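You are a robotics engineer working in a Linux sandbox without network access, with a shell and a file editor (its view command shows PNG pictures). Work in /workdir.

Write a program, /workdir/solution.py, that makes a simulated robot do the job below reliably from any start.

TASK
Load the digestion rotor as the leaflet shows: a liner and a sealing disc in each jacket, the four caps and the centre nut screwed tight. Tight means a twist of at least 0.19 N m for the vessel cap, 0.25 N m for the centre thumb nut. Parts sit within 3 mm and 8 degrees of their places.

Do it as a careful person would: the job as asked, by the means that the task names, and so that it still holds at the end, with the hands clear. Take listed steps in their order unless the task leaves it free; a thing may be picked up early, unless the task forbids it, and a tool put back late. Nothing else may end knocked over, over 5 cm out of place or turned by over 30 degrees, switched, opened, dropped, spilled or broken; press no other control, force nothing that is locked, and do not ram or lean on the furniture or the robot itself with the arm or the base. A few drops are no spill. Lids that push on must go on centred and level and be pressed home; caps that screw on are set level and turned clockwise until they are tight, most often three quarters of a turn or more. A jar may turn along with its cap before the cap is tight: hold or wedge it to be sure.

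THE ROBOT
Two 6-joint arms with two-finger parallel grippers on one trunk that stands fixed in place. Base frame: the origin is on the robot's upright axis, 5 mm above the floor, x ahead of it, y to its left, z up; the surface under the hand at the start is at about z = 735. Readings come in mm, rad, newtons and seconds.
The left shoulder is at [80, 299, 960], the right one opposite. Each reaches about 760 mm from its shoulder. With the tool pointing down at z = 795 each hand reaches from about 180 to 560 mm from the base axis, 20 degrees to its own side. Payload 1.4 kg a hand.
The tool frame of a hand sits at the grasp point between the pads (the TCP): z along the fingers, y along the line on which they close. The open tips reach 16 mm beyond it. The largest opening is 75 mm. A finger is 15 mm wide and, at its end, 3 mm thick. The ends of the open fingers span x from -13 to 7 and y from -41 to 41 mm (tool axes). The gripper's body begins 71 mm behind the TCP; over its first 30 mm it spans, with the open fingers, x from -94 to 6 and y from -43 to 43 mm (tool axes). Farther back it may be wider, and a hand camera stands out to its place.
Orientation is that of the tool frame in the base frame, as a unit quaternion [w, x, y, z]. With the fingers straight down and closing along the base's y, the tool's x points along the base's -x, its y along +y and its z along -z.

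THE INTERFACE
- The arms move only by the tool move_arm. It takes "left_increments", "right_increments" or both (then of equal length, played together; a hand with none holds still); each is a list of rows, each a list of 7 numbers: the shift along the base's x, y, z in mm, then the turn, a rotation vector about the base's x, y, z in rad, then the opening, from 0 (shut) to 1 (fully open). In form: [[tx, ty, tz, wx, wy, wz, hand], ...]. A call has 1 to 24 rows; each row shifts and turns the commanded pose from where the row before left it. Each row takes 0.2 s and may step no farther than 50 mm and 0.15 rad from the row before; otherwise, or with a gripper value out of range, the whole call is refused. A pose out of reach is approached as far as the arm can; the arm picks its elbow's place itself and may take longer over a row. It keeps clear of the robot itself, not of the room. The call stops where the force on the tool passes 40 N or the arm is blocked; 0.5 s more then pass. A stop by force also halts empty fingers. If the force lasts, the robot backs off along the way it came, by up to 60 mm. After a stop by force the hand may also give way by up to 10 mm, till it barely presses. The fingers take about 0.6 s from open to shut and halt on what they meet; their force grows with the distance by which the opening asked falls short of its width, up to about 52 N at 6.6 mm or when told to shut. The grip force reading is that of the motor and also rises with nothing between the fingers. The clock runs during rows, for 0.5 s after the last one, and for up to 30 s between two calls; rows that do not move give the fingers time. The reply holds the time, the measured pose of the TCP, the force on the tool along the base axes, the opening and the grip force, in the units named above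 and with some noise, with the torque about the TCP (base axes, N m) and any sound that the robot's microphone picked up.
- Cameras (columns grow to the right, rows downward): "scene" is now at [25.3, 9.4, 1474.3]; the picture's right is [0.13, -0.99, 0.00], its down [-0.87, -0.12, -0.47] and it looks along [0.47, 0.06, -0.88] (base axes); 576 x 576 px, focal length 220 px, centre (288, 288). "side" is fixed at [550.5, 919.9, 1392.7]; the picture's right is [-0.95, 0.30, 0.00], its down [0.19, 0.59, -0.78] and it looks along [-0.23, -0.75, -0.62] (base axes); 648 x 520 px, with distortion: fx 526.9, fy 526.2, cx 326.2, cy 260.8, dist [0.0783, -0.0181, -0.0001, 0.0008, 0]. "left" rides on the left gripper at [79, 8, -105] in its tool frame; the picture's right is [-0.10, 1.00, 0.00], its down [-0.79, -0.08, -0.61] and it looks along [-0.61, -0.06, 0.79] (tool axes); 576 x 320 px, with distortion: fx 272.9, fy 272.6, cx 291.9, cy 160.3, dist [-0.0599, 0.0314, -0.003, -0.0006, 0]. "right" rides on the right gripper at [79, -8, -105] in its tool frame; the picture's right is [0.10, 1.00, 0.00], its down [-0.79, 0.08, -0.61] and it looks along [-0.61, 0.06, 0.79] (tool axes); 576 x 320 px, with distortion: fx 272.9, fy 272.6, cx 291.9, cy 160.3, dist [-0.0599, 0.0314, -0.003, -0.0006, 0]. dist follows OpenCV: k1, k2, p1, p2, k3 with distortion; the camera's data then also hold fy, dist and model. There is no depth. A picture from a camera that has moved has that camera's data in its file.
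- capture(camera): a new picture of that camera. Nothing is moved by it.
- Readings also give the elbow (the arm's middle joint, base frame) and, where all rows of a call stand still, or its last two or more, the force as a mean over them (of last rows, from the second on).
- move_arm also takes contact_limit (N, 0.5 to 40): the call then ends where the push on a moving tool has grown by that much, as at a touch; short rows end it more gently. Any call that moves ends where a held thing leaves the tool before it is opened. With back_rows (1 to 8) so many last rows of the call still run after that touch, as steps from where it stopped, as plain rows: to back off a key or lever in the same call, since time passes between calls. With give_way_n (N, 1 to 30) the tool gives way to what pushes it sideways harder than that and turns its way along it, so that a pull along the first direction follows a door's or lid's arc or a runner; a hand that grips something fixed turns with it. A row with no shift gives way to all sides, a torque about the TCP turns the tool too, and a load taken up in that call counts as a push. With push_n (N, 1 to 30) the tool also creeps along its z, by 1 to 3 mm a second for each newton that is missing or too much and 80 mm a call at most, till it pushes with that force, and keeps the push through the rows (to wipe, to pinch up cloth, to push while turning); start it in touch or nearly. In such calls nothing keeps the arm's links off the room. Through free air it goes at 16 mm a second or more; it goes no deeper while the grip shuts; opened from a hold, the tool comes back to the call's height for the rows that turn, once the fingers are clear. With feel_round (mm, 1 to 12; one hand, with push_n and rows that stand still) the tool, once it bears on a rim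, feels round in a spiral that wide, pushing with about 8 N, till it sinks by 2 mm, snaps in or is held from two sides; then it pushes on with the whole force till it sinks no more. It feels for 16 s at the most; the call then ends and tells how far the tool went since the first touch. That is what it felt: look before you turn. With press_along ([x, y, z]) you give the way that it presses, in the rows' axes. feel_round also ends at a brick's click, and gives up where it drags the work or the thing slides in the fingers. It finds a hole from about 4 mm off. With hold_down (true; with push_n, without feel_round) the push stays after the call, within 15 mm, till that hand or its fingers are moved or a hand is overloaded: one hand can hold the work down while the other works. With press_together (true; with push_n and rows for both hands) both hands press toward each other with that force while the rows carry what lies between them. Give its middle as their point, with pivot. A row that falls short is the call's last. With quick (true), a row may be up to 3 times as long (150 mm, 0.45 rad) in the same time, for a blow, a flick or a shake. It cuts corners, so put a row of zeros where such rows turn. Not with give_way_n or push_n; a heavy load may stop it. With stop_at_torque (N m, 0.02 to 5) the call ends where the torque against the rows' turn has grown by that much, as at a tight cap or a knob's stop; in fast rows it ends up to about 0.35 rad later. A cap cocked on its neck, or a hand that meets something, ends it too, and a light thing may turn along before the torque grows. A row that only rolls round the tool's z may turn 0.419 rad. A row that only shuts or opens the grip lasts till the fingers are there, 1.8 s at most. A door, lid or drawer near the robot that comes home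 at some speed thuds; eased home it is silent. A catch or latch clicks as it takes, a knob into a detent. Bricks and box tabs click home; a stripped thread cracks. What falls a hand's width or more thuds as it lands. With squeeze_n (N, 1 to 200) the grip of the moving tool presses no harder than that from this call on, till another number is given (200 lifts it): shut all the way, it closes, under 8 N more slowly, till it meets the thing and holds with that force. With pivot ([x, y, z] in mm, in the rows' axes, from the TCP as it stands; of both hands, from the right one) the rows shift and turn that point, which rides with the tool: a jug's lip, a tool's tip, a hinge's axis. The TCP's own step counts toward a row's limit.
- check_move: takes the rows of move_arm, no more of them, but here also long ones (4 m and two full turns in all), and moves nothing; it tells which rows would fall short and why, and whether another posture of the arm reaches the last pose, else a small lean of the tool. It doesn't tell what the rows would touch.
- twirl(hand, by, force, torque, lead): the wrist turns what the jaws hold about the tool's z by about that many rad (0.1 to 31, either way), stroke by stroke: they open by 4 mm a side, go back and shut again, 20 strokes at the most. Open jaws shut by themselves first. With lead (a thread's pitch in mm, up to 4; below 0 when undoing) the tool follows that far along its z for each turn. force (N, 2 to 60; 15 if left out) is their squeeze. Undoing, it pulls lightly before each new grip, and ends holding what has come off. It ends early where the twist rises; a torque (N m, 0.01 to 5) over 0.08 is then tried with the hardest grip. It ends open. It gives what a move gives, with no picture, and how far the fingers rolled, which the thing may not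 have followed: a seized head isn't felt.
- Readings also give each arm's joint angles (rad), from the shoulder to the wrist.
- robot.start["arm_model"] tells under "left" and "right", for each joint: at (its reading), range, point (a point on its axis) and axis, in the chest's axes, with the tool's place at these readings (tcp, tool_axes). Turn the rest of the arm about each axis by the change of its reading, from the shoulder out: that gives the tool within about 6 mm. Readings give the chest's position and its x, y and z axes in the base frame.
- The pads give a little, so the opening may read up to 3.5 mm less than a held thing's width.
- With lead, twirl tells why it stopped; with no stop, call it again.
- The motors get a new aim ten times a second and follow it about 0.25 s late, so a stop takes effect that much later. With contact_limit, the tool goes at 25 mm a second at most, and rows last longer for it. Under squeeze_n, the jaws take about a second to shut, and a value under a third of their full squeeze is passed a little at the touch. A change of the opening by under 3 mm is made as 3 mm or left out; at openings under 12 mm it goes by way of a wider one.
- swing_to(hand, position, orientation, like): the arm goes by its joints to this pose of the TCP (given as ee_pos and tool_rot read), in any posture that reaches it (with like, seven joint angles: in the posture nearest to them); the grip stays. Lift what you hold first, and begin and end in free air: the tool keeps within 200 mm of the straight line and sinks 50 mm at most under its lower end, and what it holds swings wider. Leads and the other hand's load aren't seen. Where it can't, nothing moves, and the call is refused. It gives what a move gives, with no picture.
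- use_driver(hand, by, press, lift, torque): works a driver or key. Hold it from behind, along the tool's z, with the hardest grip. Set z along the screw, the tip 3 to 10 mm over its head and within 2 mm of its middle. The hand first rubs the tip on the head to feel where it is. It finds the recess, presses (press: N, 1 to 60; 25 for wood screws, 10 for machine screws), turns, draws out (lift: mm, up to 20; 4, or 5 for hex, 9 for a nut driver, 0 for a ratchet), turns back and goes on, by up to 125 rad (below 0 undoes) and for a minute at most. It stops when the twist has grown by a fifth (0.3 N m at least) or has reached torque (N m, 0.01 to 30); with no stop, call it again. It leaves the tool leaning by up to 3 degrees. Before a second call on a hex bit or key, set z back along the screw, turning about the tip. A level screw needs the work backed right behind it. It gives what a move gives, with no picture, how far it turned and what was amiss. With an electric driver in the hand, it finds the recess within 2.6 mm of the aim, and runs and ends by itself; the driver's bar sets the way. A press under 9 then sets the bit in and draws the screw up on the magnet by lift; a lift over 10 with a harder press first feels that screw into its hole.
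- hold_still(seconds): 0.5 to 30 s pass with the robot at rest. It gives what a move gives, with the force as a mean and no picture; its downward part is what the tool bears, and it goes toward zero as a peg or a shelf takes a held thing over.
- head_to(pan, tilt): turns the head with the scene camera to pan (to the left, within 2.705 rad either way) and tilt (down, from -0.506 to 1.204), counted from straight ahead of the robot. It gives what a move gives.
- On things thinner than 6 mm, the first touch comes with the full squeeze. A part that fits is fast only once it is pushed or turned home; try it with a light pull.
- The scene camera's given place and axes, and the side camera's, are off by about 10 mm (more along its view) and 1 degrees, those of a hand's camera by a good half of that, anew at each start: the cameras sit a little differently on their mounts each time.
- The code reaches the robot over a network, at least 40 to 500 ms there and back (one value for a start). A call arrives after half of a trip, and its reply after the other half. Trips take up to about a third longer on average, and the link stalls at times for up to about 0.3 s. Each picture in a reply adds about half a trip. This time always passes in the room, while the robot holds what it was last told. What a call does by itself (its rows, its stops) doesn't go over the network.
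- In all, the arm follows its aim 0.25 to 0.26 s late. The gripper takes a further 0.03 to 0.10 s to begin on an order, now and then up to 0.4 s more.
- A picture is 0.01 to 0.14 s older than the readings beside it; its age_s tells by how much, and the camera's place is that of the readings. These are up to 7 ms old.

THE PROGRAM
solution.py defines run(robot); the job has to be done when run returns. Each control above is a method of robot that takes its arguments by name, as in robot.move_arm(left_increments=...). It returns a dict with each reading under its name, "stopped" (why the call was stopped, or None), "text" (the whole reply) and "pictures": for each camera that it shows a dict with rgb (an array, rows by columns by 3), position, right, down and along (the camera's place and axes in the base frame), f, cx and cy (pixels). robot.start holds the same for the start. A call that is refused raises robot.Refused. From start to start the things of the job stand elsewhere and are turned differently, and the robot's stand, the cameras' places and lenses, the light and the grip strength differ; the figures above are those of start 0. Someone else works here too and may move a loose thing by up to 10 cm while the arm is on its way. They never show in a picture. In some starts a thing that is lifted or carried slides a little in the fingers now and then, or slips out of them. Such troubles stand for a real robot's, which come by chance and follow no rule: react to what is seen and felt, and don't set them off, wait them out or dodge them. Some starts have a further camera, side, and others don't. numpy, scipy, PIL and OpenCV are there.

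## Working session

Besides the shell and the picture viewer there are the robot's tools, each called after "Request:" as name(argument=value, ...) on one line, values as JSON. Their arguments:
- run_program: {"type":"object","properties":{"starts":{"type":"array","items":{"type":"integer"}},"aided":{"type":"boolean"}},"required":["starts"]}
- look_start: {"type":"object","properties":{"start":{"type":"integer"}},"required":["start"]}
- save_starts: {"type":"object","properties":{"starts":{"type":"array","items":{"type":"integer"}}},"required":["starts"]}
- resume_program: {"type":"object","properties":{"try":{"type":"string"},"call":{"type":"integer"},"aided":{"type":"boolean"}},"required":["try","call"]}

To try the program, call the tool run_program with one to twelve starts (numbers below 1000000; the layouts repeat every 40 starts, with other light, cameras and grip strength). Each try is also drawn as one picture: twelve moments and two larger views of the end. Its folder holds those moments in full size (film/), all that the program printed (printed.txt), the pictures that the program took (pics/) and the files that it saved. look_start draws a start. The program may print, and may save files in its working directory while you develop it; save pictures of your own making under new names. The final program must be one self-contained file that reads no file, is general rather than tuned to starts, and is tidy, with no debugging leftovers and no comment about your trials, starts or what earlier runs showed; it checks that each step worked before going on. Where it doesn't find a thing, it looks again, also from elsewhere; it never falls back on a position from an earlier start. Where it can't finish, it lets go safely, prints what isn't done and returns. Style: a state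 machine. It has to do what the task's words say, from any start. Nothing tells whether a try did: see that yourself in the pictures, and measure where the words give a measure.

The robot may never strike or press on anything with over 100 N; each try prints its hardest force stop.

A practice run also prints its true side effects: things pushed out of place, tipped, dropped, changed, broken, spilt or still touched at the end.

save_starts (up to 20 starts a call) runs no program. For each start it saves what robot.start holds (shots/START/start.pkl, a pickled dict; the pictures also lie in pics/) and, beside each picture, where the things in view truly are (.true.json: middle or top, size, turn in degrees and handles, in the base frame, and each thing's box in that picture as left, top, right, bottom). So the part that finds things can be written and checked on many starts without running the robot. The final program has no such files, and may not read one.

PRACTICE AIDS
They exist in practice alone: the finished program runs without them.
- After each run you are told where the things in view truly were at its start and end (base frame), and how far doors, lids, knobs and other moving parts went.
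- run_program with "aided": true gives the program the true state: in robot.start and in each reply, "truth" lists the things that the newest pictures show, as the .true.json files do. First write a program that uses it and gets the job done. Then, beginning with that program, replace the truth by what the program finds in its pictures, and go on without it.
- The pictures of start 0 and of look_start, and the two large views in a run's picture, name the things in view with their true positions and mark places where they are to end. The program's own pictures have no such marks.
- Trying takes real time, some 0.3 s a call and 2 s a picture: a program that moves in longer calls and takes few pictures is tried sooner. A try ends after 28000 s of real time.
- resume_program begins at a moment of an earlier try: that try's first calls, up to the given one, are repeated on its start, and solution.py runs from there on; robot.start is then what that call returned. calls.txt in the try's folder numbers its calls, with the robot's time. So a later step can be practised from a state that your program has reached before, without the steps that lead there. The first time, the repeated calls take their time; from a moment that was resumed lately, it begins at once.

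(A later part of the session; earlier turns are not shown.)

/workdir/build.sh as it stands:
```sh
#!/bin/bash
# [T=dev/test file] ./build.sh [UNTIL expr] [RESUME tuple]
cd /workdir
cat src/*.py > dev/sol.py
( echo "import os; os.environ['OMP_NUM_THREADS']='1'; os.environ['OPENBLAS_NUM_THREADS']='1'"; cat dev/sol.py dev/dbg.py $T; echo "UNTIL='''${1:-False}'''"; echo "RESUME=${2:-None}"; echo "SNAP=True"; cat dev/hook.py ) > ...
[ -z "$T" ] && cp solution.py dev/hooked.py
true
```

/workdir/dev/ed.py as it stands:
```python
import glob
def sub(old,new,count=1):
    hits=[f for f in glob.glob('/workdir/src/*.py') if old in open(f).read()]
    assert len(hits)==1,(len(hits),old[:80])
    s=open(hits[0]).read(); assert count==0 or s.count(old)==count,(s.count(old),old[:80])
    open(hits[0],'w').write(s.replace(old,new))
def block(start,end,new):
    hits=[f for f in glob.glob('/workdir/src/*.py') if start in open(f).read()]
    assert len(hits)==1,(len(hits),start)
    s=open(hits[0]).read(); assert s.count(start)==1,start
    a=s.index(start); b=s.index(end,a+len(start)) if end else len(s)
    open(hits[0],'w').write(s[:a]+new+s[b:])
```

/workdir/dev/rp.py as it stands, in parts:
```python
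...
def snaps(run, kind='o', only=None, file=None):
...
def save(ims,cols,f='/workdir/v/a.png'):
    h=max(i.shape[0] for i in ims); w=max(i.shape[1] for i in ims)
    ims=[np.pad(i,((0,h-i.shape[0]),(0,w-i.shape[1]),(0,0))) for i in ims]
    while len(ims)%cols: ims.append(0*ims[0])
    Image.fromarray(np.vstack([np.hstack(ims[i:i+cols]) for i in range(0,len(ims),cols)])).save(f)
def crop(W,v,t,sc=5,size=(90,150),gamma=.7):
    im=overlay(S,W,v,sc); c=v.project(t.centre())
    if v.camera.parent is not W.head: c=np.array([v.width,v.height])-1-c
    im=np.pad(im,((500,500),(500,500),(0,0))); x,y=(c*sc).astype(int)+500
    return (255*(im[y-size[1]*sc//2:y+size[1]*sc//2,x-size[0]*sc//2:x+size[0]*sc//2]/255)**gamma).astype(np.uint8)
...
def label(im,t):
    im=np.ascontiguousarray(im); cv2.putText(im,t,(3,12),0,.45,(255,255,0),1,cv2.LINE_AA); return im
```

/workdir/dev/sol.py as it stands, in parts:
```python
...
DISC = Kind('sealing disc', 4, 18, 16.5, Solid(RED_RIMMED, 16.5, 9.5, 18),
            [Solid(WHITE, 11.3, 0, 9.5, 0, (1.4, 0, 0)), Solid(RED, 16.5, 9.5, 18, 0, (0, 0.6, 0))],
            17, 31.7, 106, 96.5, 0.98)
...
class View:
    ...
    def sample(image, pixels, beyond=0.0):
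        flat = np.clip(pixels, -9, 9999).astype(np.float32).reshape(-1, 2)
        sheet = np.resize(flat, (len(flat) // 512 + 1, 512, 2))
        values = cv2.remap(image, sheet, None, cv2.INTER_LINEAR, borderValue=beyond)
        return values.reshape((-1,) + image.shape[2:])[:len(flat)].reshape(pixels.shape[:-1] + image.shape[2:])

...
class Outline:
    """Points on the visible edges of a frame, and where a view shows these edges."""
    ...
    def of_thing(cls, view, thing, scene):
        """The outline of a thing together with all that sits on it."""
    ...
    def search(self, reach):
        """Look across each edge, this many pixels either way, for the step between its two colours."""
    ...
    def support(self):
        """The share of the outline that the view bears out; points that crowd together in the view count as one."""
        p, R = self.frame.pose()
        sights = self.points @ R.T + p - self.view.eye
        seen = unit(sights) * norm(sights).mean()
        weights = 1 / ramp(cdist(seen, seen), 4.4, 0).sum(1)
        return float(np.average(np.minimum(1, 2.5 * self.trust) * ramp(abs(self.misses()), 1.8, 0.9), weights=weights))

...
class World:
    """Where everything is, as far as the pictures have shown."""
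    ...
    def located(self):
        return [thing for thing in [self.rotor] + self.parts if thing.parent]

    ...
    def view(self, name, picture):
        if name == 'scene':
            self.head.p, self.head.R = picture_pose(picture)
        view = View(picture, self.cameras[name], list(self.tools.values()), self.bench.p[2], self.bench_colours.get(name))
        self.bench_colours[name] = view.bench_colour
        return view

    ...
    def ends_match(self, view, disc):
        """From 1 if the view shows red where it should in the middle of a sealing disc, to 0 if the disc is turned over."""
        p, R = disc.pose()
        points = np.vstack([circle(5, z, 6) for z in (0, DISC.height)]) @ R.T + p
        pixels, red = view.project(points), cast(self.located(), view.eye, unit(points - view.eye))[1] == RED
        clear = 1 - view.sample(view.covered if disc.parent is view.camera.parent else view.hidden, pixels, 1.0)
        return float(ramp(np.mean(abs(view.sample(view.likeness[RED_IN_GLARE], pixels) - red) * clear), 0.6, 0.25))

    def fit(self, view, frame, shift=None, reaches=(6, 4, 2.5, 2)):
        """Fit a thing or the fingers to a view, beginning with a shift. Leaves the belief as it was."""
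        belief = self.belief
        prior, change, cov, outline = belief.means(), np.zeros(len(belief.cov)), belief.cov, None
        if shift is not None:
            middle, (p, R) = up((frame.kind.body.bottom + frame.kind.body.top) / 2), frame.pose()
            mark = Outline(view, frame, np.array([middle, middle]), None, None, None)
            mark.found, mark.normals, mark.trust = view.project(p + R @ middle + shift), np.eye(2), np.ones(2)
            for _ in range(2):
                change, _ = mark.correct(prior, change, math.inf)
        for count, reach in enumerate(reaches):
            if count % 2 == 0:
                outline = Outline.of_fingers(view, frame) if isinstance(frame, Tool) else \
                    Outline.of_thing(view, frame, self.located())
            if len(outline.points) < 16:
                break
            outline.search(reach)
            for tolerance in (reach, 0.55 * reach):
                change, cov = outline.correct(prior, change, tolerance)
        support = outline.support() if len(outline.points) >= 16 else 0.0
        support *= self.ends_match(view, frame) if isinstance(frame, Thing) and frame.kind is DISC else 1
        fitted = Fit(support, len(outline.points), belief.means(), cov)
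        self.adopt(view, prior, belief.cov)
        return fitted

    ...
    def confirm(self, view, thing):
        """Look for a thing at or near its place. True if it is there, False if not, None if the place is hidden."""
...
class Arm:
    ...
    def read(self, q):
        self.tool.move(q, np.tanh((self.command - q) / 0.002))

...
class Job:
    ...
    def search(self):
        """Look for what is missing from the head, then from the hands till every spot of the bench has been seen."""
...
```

```bash
cd /workdir && cat dev/sm.py && python dev/sm.py '054*' | cut -c1-900
```

```text
import sys,re,glob
for f in sorted(glob.glob('/workdir/runs/%s/out.txt'%sys.argv[1])):
    out=[]; last=None
    for l in open(f):
        w=l.split()
        if l.startswith('=='):
            s=w[4]; k=w[6] if len(w)>6 and w[5] in('sealing','centre') else w[5] if len(w)>5 else ''
            if s=='approach': out.append(' %s%s:'%(k[0].upper(),w[1][1:]))
            else: out.append({'grasp':'g','carry':'c','align':'a','insert':'i','release':'r','screw':'S','choose':'','check':'','survey':'','report':'','inspect':'','set_down':'[down]','search':' SEARCH'+w[1][1:],'recover':'[REC%s]'%w[1][1:]}.get(s,' '+s))
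        elif l.startswith('turned'): last=w
        elif l.startswith(('A move','Not done','Traceback')): out.append(' <%s>'%l.strip()[:90].replace('A move did not go through: ',''))
        elif w[:1]==['FLIPPED']: out.append('(FLIP)')
        elif w[:1]==['FINDHELD']: out.append('(H%s)'%w[1][0])
        elif w[:1]==['SEATED']:
            if last: out.append('(%s)'%last[1]); last=None
            if w[2]!='True' or abs(float(w[5]))>1.7 or float(w[7])>4: out.append('(%s z%s l%s)'%(w[2][0],w[5],w[7]))
    s=''.join(out)
    if len(sys.argv)<3: s=re.sub(r' ([A-Z])\d+:gcair(?= )',r' \1',s)
    s=re.sub(r'stopped in row (\d+) \(\w+ hand\): the held thing left the tool[^>]*',r'DROP\1',s)
    print(f.split('/')[-2],s)
054_start10  SEARCH14 J J J SEARCH103 J L L L L D D240: SEARCH243 D D D288:gcair(T z-2.2 l1.6) C313:gcairS(18.92) C384:gcairS(18.87)(T z-1.8 l0.4) C491:gcairS(18.93) C572:gcairS(18.73) S N692:gcairS(38.11) finish
054_start13  SEARCH14 J J J J L L L L D D D D C309:gcairS(18.87) C379:gcairS(18.75) C453:gcairS(18.93) C542:gc <DROP1>[REC553] SEARCH556 C563:gcairS(18.98) S N671:gcaiairS(37.99) finish
054_start2000  SEARCH13 J J J J101:g[down] J L L L L202:g <DROP6>[REC210] SEARCH213 L219:g[down] <DROP12>[REC226] SEARCH229 L234:g[down] <DROP5>[REC243] SEARCH246 L251:g[down] L D D D D C375:gcairS(18.88) C443:gcairS(18.77) C511:gcairS(18.84) C588:gcairS(18.99) S N708:gcairS(38.27) finish
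054_start2013  SEARCH14 J J J62:gc <DROP9>[REC69] SEARCH72(FLIP) J J107:g[down] J L L L L D D D D C319:gcairS(18.85) C389: SEARCH393 C396:gcairS(18.73) C476:gc <DROP5>[REC484] SEARCH486 C491:gcairS(18.97)(T z-2.0 l0.6) drag C588:g[down] C602:g[down] C618:gcairS(18.73) S701:g <DROP6>[REC708] SEARCH711 S N746:gcairS(37.81) finish
054_start2026  SEARCH14 J J J J L L L L D D D269:gcaiair D298:gca(HF)[down] D C339:gcairS(18.79) C407:gcairS(18.77) C476:gcairS(18.76) C566:g[down] C585:gcairS(18.96) S N734:gcairS(38.20) finish
054_start2046  SEARCH13 J J J J109:g[down] J L L L L210:g[down] L223:gcaiair D D D D C339:gcairS(18.92) C411:gcair(T z0.7 l4.5)S(18.89) C476:gcairS(18.84) C563:gcairS(18.79) S N669:gcairS(37.89) finish
054_start2050  SEARCH14 J J J J L L L L D D242:gca(HF)[down] SEARCH258 D265:gca(HT)ir SEARCH290 D D C345:gcairS(18.92) C426:gcairS(18.83) C545:gcairS(18.94) C621:gcairS(18.84) S N739:gcairS(37.85) finish
054_start2068  SEARCH14 J J J77:g[down] SEARCH92 J96:gcair(T z-1.9 l1.6) J L L L L225:g[down] L D D285:gcair(F z17.1 l0.3) SEARCH315 D D C361:gcairS(18.94) C439:gcairS(18.78) C555:gcair(T z2.5 l2.9)S(19.06)(T z-2.2 l0.6) C689:gcairS(18.82) S N800:gcairS(37.88) finish
054_start2072  SEARCH13 J J J J108:g[down] J122:gc <DROP8>[REC131] SEARCH134(FLIP) J147:g[down] J L L L L D D D324:gcair(F z15.8 l0.4) D354: SEARCH357 C369:g[down] D383:g[down] D401:g[down] D C437:gcairS(18.87) C509:gcairS(18.96) C595:gcairS(18.85) C676:gcairS(18.94) S N773:gcairS(37.86) finish
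054_start251  SEARCH14 J J J J L L L198:g[down] L L235:g[down] L D273:gcaiair D308:gca(HF)[down] SEARCH325 D D SEARCH366 D C403:gcairS(18.72)(T z-2.2 l3.4) C477:gcairS(18.88) C578:gcairS(18.92) C710:g[down] C726:gcairS(19.09) S N925:gcairS(37.89) finish
054_start27  SEARCH14 J J J J102:g[down] J L L L L D D D298:gcaiair D329:gcair(T z-2.1 l2.4) C352:gcairS(18.92) C419:gcairS(18.81) C525:gcairS(18.76) C623:gcairS(18.81) S N723:gcairS(37.83) finish
```

View /workdir/runs/054_start2050/film.png

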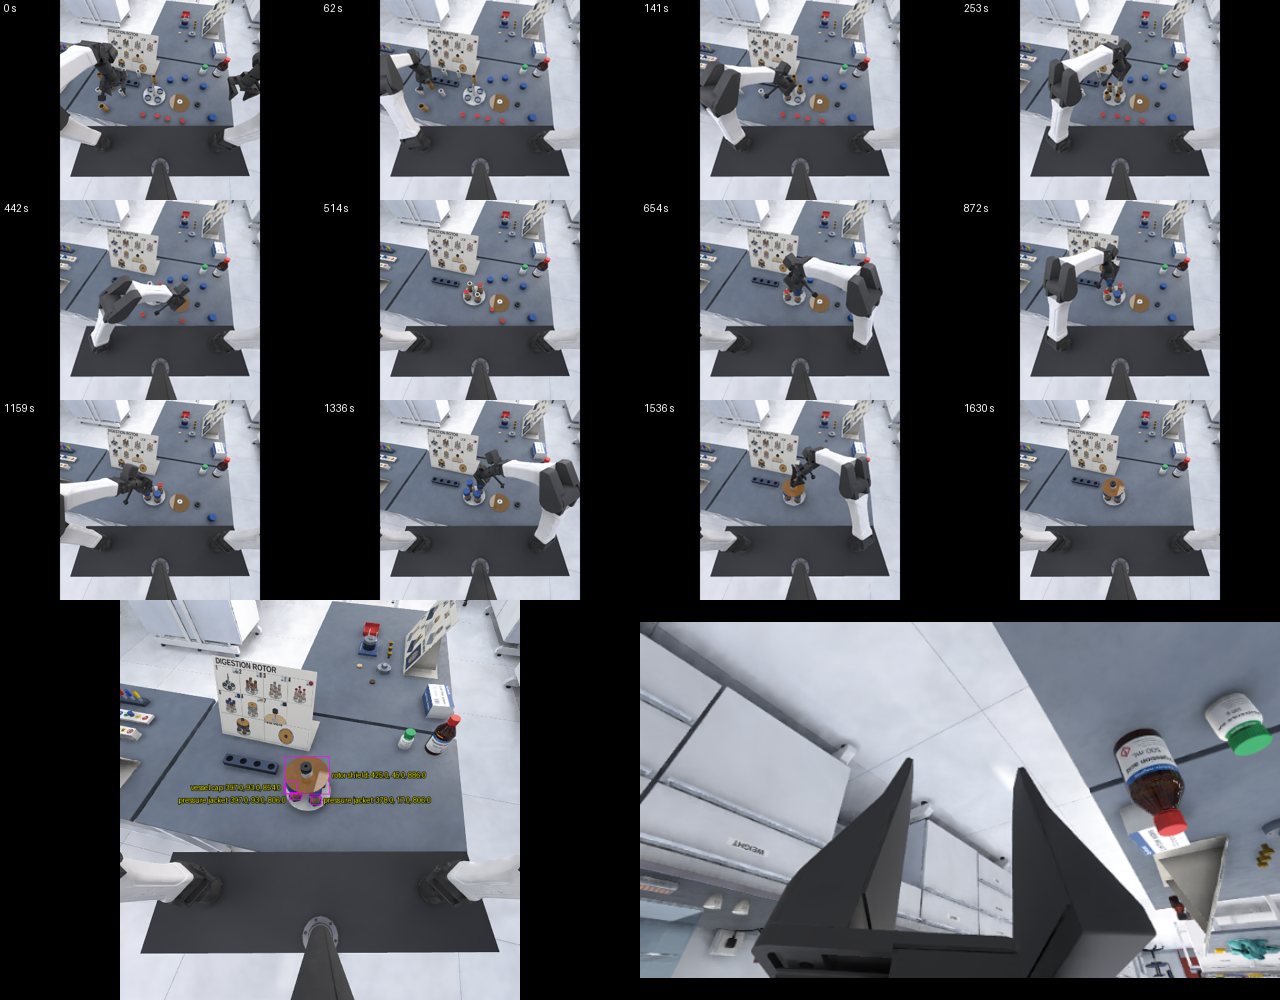

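```bash
cd /workdir && cat dev/lg.sh; dev/lg.sh 054_start2068 285 318 | cut -c1-200; echo; dev/lg.sh 054_start2072 324 358 | cut -c1-200
```

```text
#!/bin/bash
# lg.sh run from to [grep -v pattern]
awk -v a=$2 -v b=$3 '{ if (match($0,/#[0-9]+/)) n=substr($0,RSTART+1,RLENGTH-1)+0; if (n>=a && n<=b) print }' /workdir/runs/$1/out.txt | grep -Ev "${4:-^$}" | tr -s ' ' | sed -e 's/\[ /[/g; s/ cpu[0-9.]*//; s/ bench [0-9.]*//' | cut -c1-${W:-190}
 #285 look scene rotor [503.3 -38.2] -1.591 r89 j84 j89 j93 c100 d100 d100 n100
== #285 t441 w832 approach sealing disc 12 [263.6 198.2 742.9] right cost 0.3 tilt 0.50 yaw 1.31 
 #286 move r n17 t448 p [263.5 201.6 817.5] e [-1. 0.8 1.6] [1 0 -7 8 6 0] F [-3 -6 1] Tz 0.06 gap 51.4
 #287 look right rotor [503.3 -38.2] -1.591 d58 d79
== #287 t448 w840 grasp sealing disc 12 [263.2 198.6 742.8] right cost 0.3 tilt 0.50 yaw 1.31 
 #288 move r n6 t450 p [263.7 201.5 775. ] e [0.5 -0.8 1.5] [-2 -4 1 4 1 1] F [0 0 3] Tz 0.04 gap 51.4
 #289 look right rotor [503.2 -38.2] -1.590 d65
 #290 move r n1 t452 p [262.9 203.6 774.1] e [0.9 0.3 -0.1] [-2 0 1 -5 4 1] F [0 -1 0] Tz 0.01 gap 51.4
 #291 move r n2 t453 p [264.5 203.8 774.7] e [2.5 0.5 0.5] [-5 -1 2 -8 4 2] F [0 -1 0] Tz 0.03 gap 31.2
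 #292 move r n6 t455 p [265.1 202.9 812.6] e [0.5 -0.4 -2.8] [-1 6 -1 -2 0 -1] F [0 0 -3] Tz -0.02 gap 31.2
== #292 t455 w848 carry sealing disc 12 [264.8 197.9 780.1] right cost 0.3 tilt 0.50 yaw 1.31 
 #293 move r n16 t459 p [547.2 6.5 902.3] e [2.2 0.6 1. ] [-2 23 -47 25 3 5] F [-5 -3 -1] Tz 0.08 gap 31.2
== #293 t459 w853 align sealing disc 12 [545. 1.8 871.8] right cost 0.3 tilt 0.50 yaw 0.52 
 #294 look right rotor [503.2 -38. ] -1.583 r77 j92 j98 d74 d81
 held [0.7 0.3 -0.2] lean 0.1 sup 0.81
 #295 move r n4 t461 p [544.1 4.9 882.7] e [-0.4 -0.6 0.6] [-1 -5 6 -2 2 4] F [14 9 1] Tz 0.02 gap 31.2
 #296 look right rotor [502.6 -37.8] -1.583 r78 j97 j84 j91 d73 d77
 held [0.8 0.3 -0.3] lean 0.2 sup 0.77
 #297 move r n1 t462 p [541.5 8.7 883.2] e [-1.2 0.2 -0.6] [2 0 2 2 -2 -1] F [4 2 0] Tz 0.05 gap 31.2
 #298 move r n1 t463 p [544.7 7.4 883. ] e [0.4 1.3 -0.7] [2 1 2 -7 -2 -1] F [-10 -6 -3] Tz 0.11 gap 31.2
 #299 look right rotor [502.9 -38.6] -1.586 r80 j98 j78 j93 d67 d88
 held [0.9 0.2 -0.5] lean 0.3 sup 0.88
 #300 move r n1 t464 p [542.7 5. 878.1] e [-2.1 -0.1 -4.8] [1 -1 18 -9 1 -2] F [6 4 1] Tz -0.03 gap 31.2
 #301 move r n1 t465 p [544.1 6.1 885.3] e [-0.7 1.1 2.6] [2 -1 -8 8 0 -2] F [5 4 1] Tz 0.02 gap 31.2
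 #302 look right rotor [502.9 -38.4] -1.588 r81 j99 j84 j92 d69 d91
 held [1.2 0.1 -0.8] lean 0.2 sup 0.91
 #303 move r n1 t466 p [543.7 6.3 881.1] e [-1.4 0.2 -1.9] [1 0 5 0 2 -2] F [5 4 1] Tz -0.01 gap 31.2
 #304 move r n1 t467 p [544.1 5.9 881.2] e [-0.6 -0.8 -1.9] [0 1 4 0 -4 -2] F [-4 -3 -2] Tz 0.01 gap 31.2
 #305 move r n1 t468 p [546.1 7.8 885.2] e [0.9 1.6 2. ] [2 1 -9 1 -2 0] F [-5 -3 -1] Tz -0.08 gap 31.2
 #306 move r n1 t469 p [544. 7. 880.9] e [-0.6 0.3 -2.1] [2 1 6 -5 -2 0] F [7 4 1] Tz 0.0 gap 31.2
== #306 t469 w872 insert sealing disc 12 [542.5 0.6 852.1] right cost 0.3 tilt 0.50 yaw 0.52 
 #307 move r n7 t471 p [545.7 5.4 869.4] e [0.2 -0.4 2.6] [0 -1 -9 10 -2 0] F [3 3 1] Tz -0.04 gap 31.2
 #308 move r n1 t472 p [546.6 6.4 869.3] e [1.2 0.5 3.8] [0 -1 -11 6 -2 1] F [2 2 2] Tz -0.05 gap 31.2
== #308 t472 w878 release sealing disc 12 [545.1 -0.2 840.5] right cost 0.3 tilt 0.50 yaw 0.52 
 #309 move r n2 t473 p [546.1 6.3 869.7] e [0.7 0.5 4.1] [1 -1 -13 10 -2 1] F [-2 -2 0] Tz 0.02 gap 35.3
 #310 move r n2 t475 p [546. 6.6 869.8] e [0.6 0.8 4.2] [1 -1 -13 10 -2 1] F [-2 -1 -2] Tz -0.01 gap 41.3
 #311 move r n5 t476 p [547.7 8. 901.8] e [1.9 1.7 2.4] [1 0 -6 -6 0 0] F [2 2 0] Tz 0.01 gap 41.3
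== #311 t476 w883 check sealing disc 12 [544.4 0.2 840.8] right cost 0.3 tilt 0.50 yaw 0.52 
 #312 look right rotor [502.6 -38.6] -1.589 r77 j78 j99 d70
 SEATED disc False 544.4 0.2 17.1 lean 0.3 sup 0.91
 #313 move r n13 t480 p [448.7 41.8 961.3] e [0.7 0.3 2.2] [1 -1 -5 0 -3 9] F [4 6 2] Tz 0.05 gap 74.9
 #314 look right rotor [503.5 -38.7] -1.583 r90 s99 j95 j99 j91 j89 d67 d100
 SEATED disc True 0.2 -0.1 -0.4 lean 1.7 sup 1.00
== #314 t480 w890 choose
 #315 look scene rotor [503.4 -38.4] -1.584 r86 c94 c100 !c[545. -442.] GONE c
== #315 t480 w892 search sealing disc 12 [543.6 0.2 839.5] right cost 0.3 tilt 0.50 yaw 0.52 
 #316 move r n24 t487 p [269.4 -506.6 1058.2] e [39.8 7.2 -0.5] [141 65 -56 -23 -56 -82] F [4 -2 3] Tz -0.09 gap 74.9
 #317 move r n3 t488 p [231.5 -515.9 1060.4] e [1.9 -2.2 1.7] [1 6 -12 -1 -3 -7] F [3 -2 3] Tz -0.07 gap 74.9
 #318 look scene rotor [503.2 -37.9] -1.583 r90 s96 j90 j89 j95 j90 c100 c100 c100 d100 d100 n100
 found cap[544. -442. -0.] s1.00 lean0 missing []
== #318 t488 w900 choose

 #324 look scene rotor [449.6 -81.3] -1.751 r90 j88 c99 n100
== #324 t515 w933 approach sealing disc 12 [597.5 -106.3 729.7] right cost 0.1 tilt 0.50 yaw 0.79 
 #325 move r n15 t521 p [595.7 -115.1 801.9] e [3.2 0.4 0.3] [-1 -3 10 -24 -2 -3] F [-7 0 0] Tz -0.02 gap 51.3
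 #326 look right rotor [449.4 -81.3] -1.750 j93 d84
== #326 t521 w939 grasp sealing disc 12 [597.8 -107.4 729.7] right cost 0.1 tilt 0.50 yaw 0.79 
 #327 move r n6 t523 p [591. -117.4 758.3] e [-1.1 -1. 0. ] [0 -4 7 0 -5 1] F [1 0 2] Tz -0.05 gap 51.3
 #328 look right rotor [449.5 -81.3] -1.750 d79
 #329 move r n1 t524 p [589.5 -115.9 756.7] e [-1.9 0.4 -1.1] [3 -1 4 2 -5 2] F [-1 0 0] Tz 0.01 gap 51.3
 #330 move r n1 t525 p [593.8 -116.2 760.3] e [2.1 -0. 2.4] [-1 -2 -5 -1 -2 -4] F [-2 0 0] Tz -0.07 gap 51.3
 #331 move r n2 t526 p [593.2 -115.3 760.4] e [1.4 0.8 2.5] [0 -2 -5 1 1 -4] F [2 0 0] Tz 0.01 gap 31.6
 #332 move r n5 t528 p [591.2 -116.5 797.7] e [-1.5 -0.9 -3.3] [-1 2 8 -4 0 0] F [-6 -1 -2] Tz -0.03 gap 31.6
== #332 t528 w948 carry sealing disc 12 [596.4 -109.4 766.3] right cost 0.1 tilt 0.50 yaw 0.79 
 #333 move r n9 t530 p [490.3 -54.5 888.5] e [0. 0.8 0.8] [1 1 -5 4 2 1] F [9 5 0] Tz 0.02 gap 31.6
== #333 t530 w951 align sealing disc 12 [494.6 -50. 858.2] right cost 0.1 tilt 0.50 yaw 0.39 
 #334 look right rotor [449.2 -81.7] -1.758 r77 j94 j97 d83
 held [1.1 0. 1. ] lean 0.5 sup 0.84
 #335 move r n4 t532 p [489. -55.4 870.2] e [-1.2 1.3 -0. ] [2 -3 5 -4 4 -1] F [0 1 2] Tz 0.01 gap 31.6
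 #336 move r n1 t532 p [490.3 -58.8 870.4] e [-0.2 -0.5 0.3] [0 -3 5 -3 -1 1] F [-5 -3 0] Tz 0.03 gap 31.6
 #337 look right rotor [448.9 -81.4] -1.757 r84 j93 j81 j98 d91
 held [1.1 -0. 1.1] lean 0.2 sup 0.91
 #338 move r n1 t534 p [489.2 -56.2 871. ] e [-0.6 0.1 0.4] [-1 -2 2 0 5 1] F [0 0 -1] Tz 0.01 gap 32.1
 #339 look right rotor [448.5 -80.9] -1.757 r84 j92 j85 j99 d91
 held [1.3 -0.1 1. ] lean 0.2 sup 0.92
 #340 move r n1 t535 p [489.7 -56.5 869.8] e [-0.1 -1.2 -0.9] [-2 0 4 -2 2 3] F [-8 -5 -1] Tz 0.03 gap 32.1
 #341 move r n1 t535 p [489.8 -56.7 870.4] e [0.1 -1.3 -0.2] [-3 -2 4 -2 0 -1] F [-1 -2 0] Tz 0.04 gap 32.1
 #342 look right rotor [448.2 -80.6] -1.754 r85 j92 j86 j98 d91
 held [1.3 -0.1 0.8] lean 0.1 sup 0.91
 #343 move r n1 t536 p [489.8 -56.4 869.9] e [0.2 -1.6 -0.7] [-4 -1 5 -3 3 0] F [-5 -3 0] Tz 0.03 gap 32.1
 #344 move r n1 t537 p [489.8 -56.5 870.3] e [0.1 -1.7 -0.3] [-4 -2 4 -1 2 -1] F [-6 -4 -1] Tz 0.1 gap 32.1
 #345 move r n1 t538 p [491. -54.9 871.9] e [1.3 -0.2 0.9] [-3 -2 2 -6 4 -1] F [4 2 0] Tz 0.03 gap 32.1
== #345 t538 w966 insert sealing disc 12 [495.5 -49.7 842.3] right cost 0.1 tilt 0.50 yaw 0.39 
 #346 move r n7 t540 p [490.2 -54.7 855.8] e [0.2 -0.2 1.1] [2 -3 0 1 -8 0] F [2 1 2] Tz 0.02 gap 32.1
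 #347 move r n1 t541 p [490.8 -55.9 855.5] e [0.3 -0.5 2.3] [1 -3 -4 7 -6 -1] F [-4 -3 2] Tz 0.0 gap 32.1
== #347 t541 w972 release sealing disc 12 [494.6 -50.3 826.2] right cost 0.1 tilt 0.50 yaw 0.39 
 #348 move r n2 t542 p [490.7 -55.5 856.4] e [0.3 -0. 3.1] [2 -5 -4 7 -8 -1] F [1 0 -1] Tz 0.03 gap 35.1
 #349 move r n2 t543 p [490.4 -54.8 856.4] e [-0.1 0.7 3.2] [4 -5 -4 7 -8 0] F [1 2 0] Tz 0.04 gap 42.1
 #350 move r n5 t545 p [490.1 -55. 885. ] e [-0.1 0.1 -1.9] [0 3 2 -3 0 2] F [-1 -1 -3] Tz 0.02 gap 42.1
== #350 t545 w976 check sealing disc 12 [494.3 -49.1 826.6] right cost 0.1 tilt 0.50 yaw 0.39 
 #351 look right rotor [448. -80.6] -1.754 r80 j96 j94
 SEATED disc False 494.3 -49.1 15.8 lean 0.4 sup 0.91
 #352 move r n8 t547 p [435.6 -30.9 977.1] e [0.5 0.4 -0.9] [2 12 -18 12 -5 -2] F [-1 -2 -1] Tz 0.11 gap 75.1
 #353 look right rotor [448.6 -81.5] -1.754 r83 s97 j75 j92 d100
 SEATED disc True -0.1 -0.2 -0.6 lean 1.5 sup 1.00
== #353 t547 w981 choose
 #354 look scene rotor [449. -81.2] -1.752 r90 s61 j87 j93 j85 j92 c99 c100
== #354 t547 w987 approach sealing disc 10 [201.3 -166.3 730.2] right cost 9.9 tilt -0.40 yaw 0.79 
 #355 move r n17 t556 p [210.1 -168.3 799.7] e [-1. -3.1 0.1] [-1 -2 7 1 -8 4] F [-1 0 0] Tz 0.0 gap 52.1
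 #356 look right rotor [449. -81.2] -1.751 c99 c72 !d[201. -166.]
 found missing ['sealing disc']
== #356 t556 w994 choose
 #357 look scene rotor [449.2 -81.3] -1.754 r79 j97 !j[-39. -39.]
== #357 t556 w996 search sealing disc 10 [201.3 -166.3 -0. ] right cost 9.9 tilt -0.40 yaw 0.79 
 #358 move r n18 t561 p [230. -513.4 1059. ] e [0.4 0.3 0.3] [6 -6 6 -7 -7 0] F [1 0 -2] Tz 0.01 gap 52.1
```

```bash
cd /workdir && for a in "054_start2026 298 312" "054_start2050 242 258" "054_start251 308 325"; do dev/lg.sh $a " move " | cut -c1-160; echo; done
```

```text
 #298 look scene rotor [480.3 103. ] -1.551 r83 s93 j98 j81 j85 c100 c100 c100 c100 n100
== #298 t396 w811 approach sealing disc 11 [630.2 121.7 741.5] left cost 3.2 tilt 0.70 yaw -0.65 
 #300 look left rotor [480.3 103. ] -1.551 c90 d83
== #300 t403 w818 grasp sealing disc 11 [630.3 122.3 741.5] left cost 3.2 tilt 0.70 yaw -0.65 
 #302 look left rotor [480.4 103. ] -1.551 c99 !d[630. 122.]
== #304 t408 w826 carry sealing disc 11 [629.9 122. 777.4] left cost 3.2 tilt 0.70 yaw -0.65 
== #305 t412 w833 align sealing disc 11 [442.8 63.6 870.6] left cost 3.2 tilt 0.70 yaw -0.52 
 #306 look left rotor [480.2 102.5] -1.560 r85 s95 j88 j93 j89 j90 c100 !d[14. -0.]
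 held [1. 0. 2.] lean 0.3 sup 0.84
 FINDHELD False 0.8373906584269815
== #306 t412 w834 set_down sealing disc 11 [442.6 64.1 869.9] left cost 3.2 tilt 0.70 yaw -0.52 
 #308 look left rotor [480. 103.2] -1.556 r93 s65 j94 j90 j91 c99 c100 d68 n79
 held [0.7 -0.2 1.8] lean 0.7 sup 0.69
 #312 look left rotor [479.5 103.5] -1.556 r93 s70 j93 j92 c96 c94 d87 n75
== #312 t422 w851 choose

 #242 look scene rotor [430.5 47.2] -1.794 r83 s88 j73 j88 c99 c100 c100 c100 d99 d100 d100 n100
== #242 t415 w769 approach sealing disc 9 [239.1 -53.5 747.7] left cost 0.1 tilt 0.40 yaw -1.57 
 #244 look left rotor [430.5 47.2] -1.793 s82 c83 d90 d74
== #244 t424 w778 grasp sealing disc 9 [239.5 -54.1 747.7] left cost 0.1 tilt 0.40 yaw -1.57 
 #246 look left rotor [430.5 47.2] -1.793 c100 d96 d74 !s[370. -150.] GONE s
== #249 t433 w788 carry sealing disc 9 [242.6 -55.6 787.2] left cost 0.1 tilt 0.40 yaw -1.57 
== #250 t437 w796 align sealing disc 9 [400.7 93.8 874.7] left cost 0.1 tilt 0.40 yaw -0.79 
 #251 look left rotor [430.7 46.7] -1.792 r73 j80 j72 j75 !d[7. 0.]
 held [-1.2 0. 0.5] lean 0.2 sup 0.97
 FINDHELD False 0.9683488071928715
== #251 t437 w799 set_down sealing disc 9 [400.5 93.7 874.7] left cost 0.1 tilt 0.40 yaw -0.79 
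 #253 look left rotor [430.7 46.7] -1.793 c85 c77 c71 c88 d83 !d[7. 0.]
 held [-1.2 0. 0.5] lean 0.3 sup 0.97
 #257 look left rotor [430.7 46.7] -1.792 c85 c76 c68 d89 d85
== #257 t449 w819 choose
 #258 look scene rotor [430.2 47. ] -1.790 r100 j100 c99 c100 c99 c100 d99 d99 n100
== #258 t449 w821 search sealing disc 9 [308. -89.2 747.8] left cost 0.1 tilt 0.40 yaw -0.79 

 #308 look scene rotor [578.2 -23.3] -1.744 r90 s98 j89 j99 j73 c99 c100 c100 c100 d100 n97
== #308 t473 w891 approach sealing disc 12 [479.7 280.3 733.1] left cost 0.5 tilt 0.60 yaw 0.00 
 #310 look left rotor [578.1 -23.3] -1.746 r85 j85 j86 d74 d83 !d[756. 198.]
== #310 t479 w897 grasp sealing disc 12 [480.5 280.6 733. ] left cost 0.5 tilt 0.60 yaw 0.00 
 #312 look left rotor [578.1 -23.3] -1.747 r90 j95 d63 d76 !d[756. 198.] GONE d
== #316 t488 w906 carry sealing disc 12 [479.5 278.1 772.3] left cost 0.5 tilt 0.60 yaw 0.00 
== #317 t492 w912 align sealing disc 12 [533.5 -52.6 857.6] left cost 0.5 tilt 0.60 yaw -0.79 
 #318 look left rotor [578.9 -23.5] -1.747 r90 s98 j93 j84 j97 j98 c100 c87 !d[13. 0.]
 held [2. 0. 0.8] lean 0.7 sup 0.77
 FINDHELD False 0.7659940710826179
== #318 t492 w914 set_down sealing disc 12 [533.1 -53. 857.2] left cost 0.5 tilt 0.60 yaw -0.79 
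 #320 look left rotor [578.5 -23.3] -1.745 r88 s68 j96 j90 n92 !d[13. 0.]
 held [2. 0. 0.8] lean 0.4 sup 0.77
 #324 look left rotor [578. -23.5] -1.745 r86 s58 j93 j87 d81 n89
== #324 t502 w928 choose
 #325 look scene rotor [578.5 -23.3] -1.745 r86 s96 j95 j83 j99 j51 c99 c100 c100 c100 n97
== #325 t502 w931 search sealing disc 12 [384.1 0.7 733.4] left cost 0.5 tilt 0.60 yaw -0.79 
```

```bash
cd /workdir/dev && cat > k7.py <<'E'
from rp import *
ims=[]
for run,ns in (('054_start2026',(302,306)),('054_start2050',(251,253)),('054_start251',(312,318,320)),('054_start2068',(287,312)),('054_start2072',(351,356))):
    for n,j,e in snaps(run,'o',ns):
        W=j.world; t=j.plan.part; v=W.view(e[0],e[1])
        em=W.ends_match(v,t); orig=World.ends_match; World.ends_match=lambda *a:1.0
        r=W.confirm(v,t); o=Outline.of_thing(v,t,W.located()); o.search(2); sup=o.support() if len(o.points) else 0; World.ends_match=orig
        print(run,n,r,'support %.2f'%sup,len(o.points),'ends %.2f %.2f'%(em,W.ends_match(v,t)))
        ims.append(label(crop(W,v,t,3,(110,110),1),'%s %d'%(run[9:],n)))
save(ims,4)
E
python k7.py
```

```text
054_start2026 302 True support 0.53 53 ends 0.58 0.58
054_start2026 306 True support 0.77 44 ends 0.43 0.43
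054_start2050 251 True support 0.58 25 ends 0.00 0.29
054_start2050 253 True support 0.80 36 ends 0.00 0.00
054_start251 312 True support 0.77 50 ends 1.00 1.00
054_start251 318 True support 0.73 41 ends 0.41 0.48
054_start251 320 True support 0.66 43 ends 0.48 0.39
054_start2068 287 True support 0.81 43 ends 1.00 1.00
054_start2068 312 None support 0.25 18 ends 1.00 1.00
054_start2072 351 None support 0.49 14 ends 1.00 1.00
054_start2072 356 False support 0.26 36 ends 1.00 1.00
```

View /workdir/v/a.png

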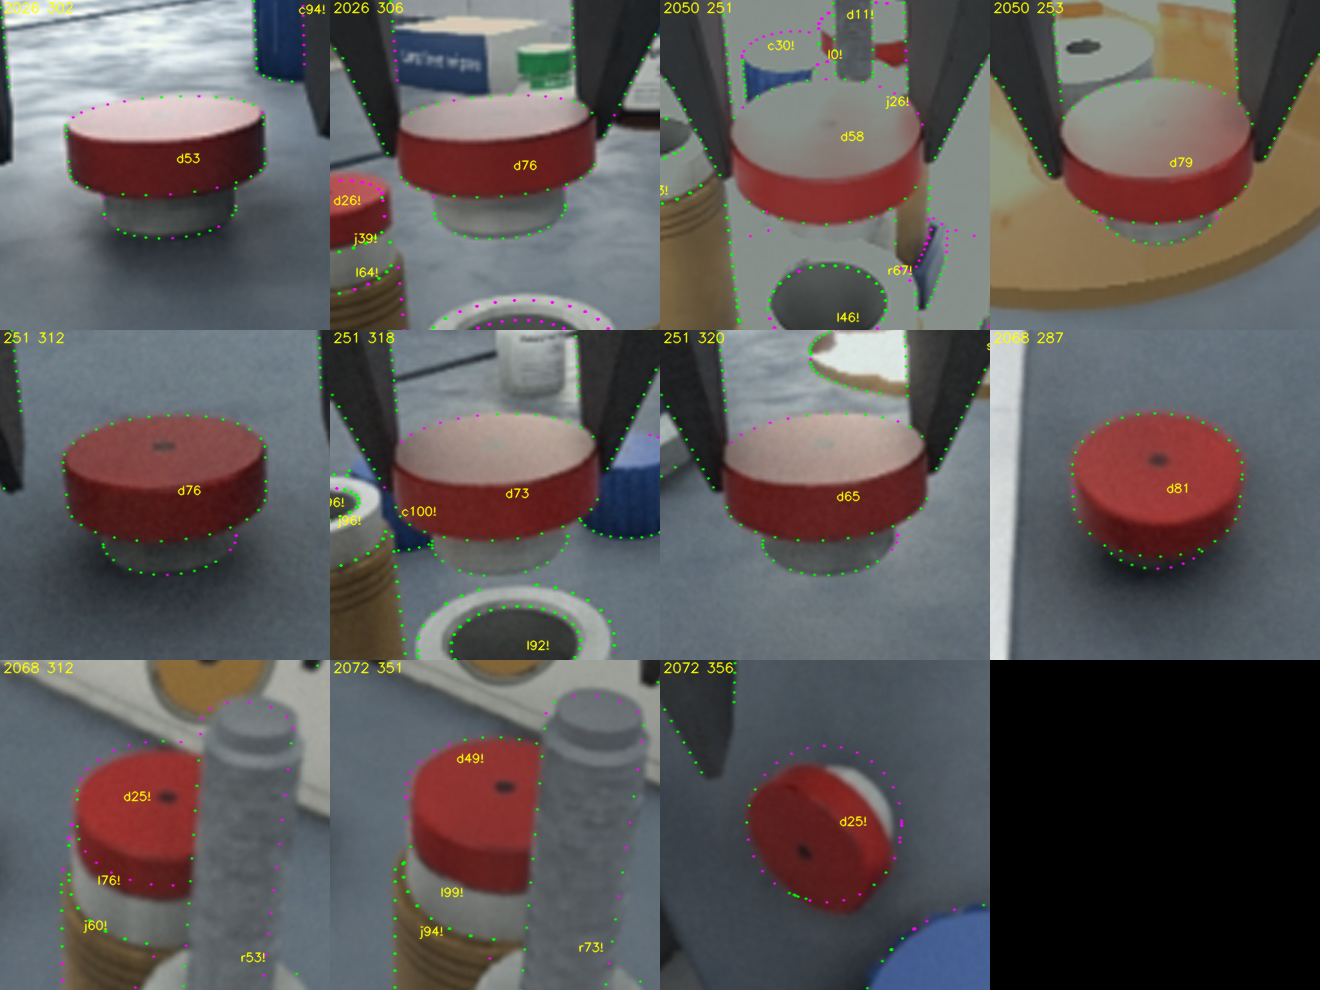

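```bash
cd /workdir/dev && python - <<'E'
from ed import *
sub('''        clear = 1 - view.sample(view.covered if disc.parent is view.camera.parent else view.hidden, pixels, 1.0)
''','''        clear = 1 - view.sample(view.hidden, pixels, 1.0)
''')
sub('''        support *= self.ends_match(view, frame) if isinstance(frame, Thing) and frame.kind is DISC else 1
''','''        if isinstance(frame, Thing) and frame.kind is DISC and not isinstance(frame.parent, Tool):
            support *= self.ends_match(view, frame)
''')
E
cd .. && ./build.sh "spy.n>2500" && cp dev/sol.py solution.py && awk 'length>130' solution.py; grep -n "open(\|pickle\|import \|print(" solution.py; python - <<'E'
import ast,re,collections
src=open('/workdir/solution.py').read(); t=ast.parse(src)
words=collections.Counter(re.findall(r'[A-Za-z_]\w*',src))
for n in ast.walk(t):
    if isinstance(n,(ast.FunctionDef,ast.ClassDef)) and words[n.name]<2: print('unused',n.name)
    if isinstance(n,ast.FunctionDef):
        st={x.id for x in ast.walk(n) if isinstance(x,ast.Name) and isinstance(x.ctx,ast.Store)}|{a.arg for a in n.args.args}
        ld={x.id for x in ast.walk(n) if isinstance(x,ast.Name) and isinstance(x.ctx,ast.Load)}
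        u=st-ld-{'_','self','cls'}
        if u: print(n.name,u)
for n in t.body:
    if isinstance(n,ast.Assign):
        for x in ast.walk(n.targets[0]):
            if isinstance(x,ast.Name) and words[x.id]<2: print('unused',x.id)
E
grep -n -B2 "^# ------" solution.py | head -50; wc -l solution.py
```

```text
7:import itertools
8:import math
9:from collections import Counter, namedtuple
11:import cv2
12:import numpy as np
13:from scipy import ndimage
14:from scipy.spatial.distance import cdist
15:from scipy.spatial.transform import Rotation
1831:                print('A move did not go through:', trouble)
2451:        print('Not done: ' + ', '.join(undone) if undone else 'The rotor is loaded; the caps and the nut are tight.')
20-
21-
22:# ---------------------------------------------------------------- geometry
--
95-
96-
97:# ---------------------------------------------------------------- the robot's build
--
228-
229-
230:# ---------------------------------------------------------------- what is believed
--
381-
382-
383:# ---------------------------------------------------------------- the things of the job
--
524-
525-
526:# ---------------------------------------------------------------- pictures
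--
817-        learnt = gain @ information @ spread.T
818-        return change, belief.cov - (learnt + learnt.T) / 2
819:# ---------------------------------------------------------------- finding and tracking things
--
1288-
1289-
1290:# ---------------------------------------------------------------- keeping clear
--
1414-
1415-
1416:# ---------------------------------------------------------------- choosing grasps
--
1644-
1645-
1646:# ---------------------------------------------------------------- moving
--
1799-
1800-
1801:# ---------------------------------------------------------------- the job
2455 solution.py
```

```bash
cd /workdir && printf '\n\n' >> src/40_view.py && ./build.sh "spy.n>2500" && cp dev/sol.py solution.py && sed -n 815,823p solution.py && python -c "import solution" && rm -rf __pycache__ && md5sum solution.py && cp -r src dev/src_055
```

```text
        belief.set_means(prior, change)
        view.eye, view.axes = view.camera.pose()
        learnt = gain @ information @ spread.T
        return change, belief.cov - (learnt + learnt.T) / 2


# ---------------------------------------------------------------- finding and tracking things

def read_angles(side, reply):
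b9a24045af28fa41f979d84c64f9f8a2  solution.py
```

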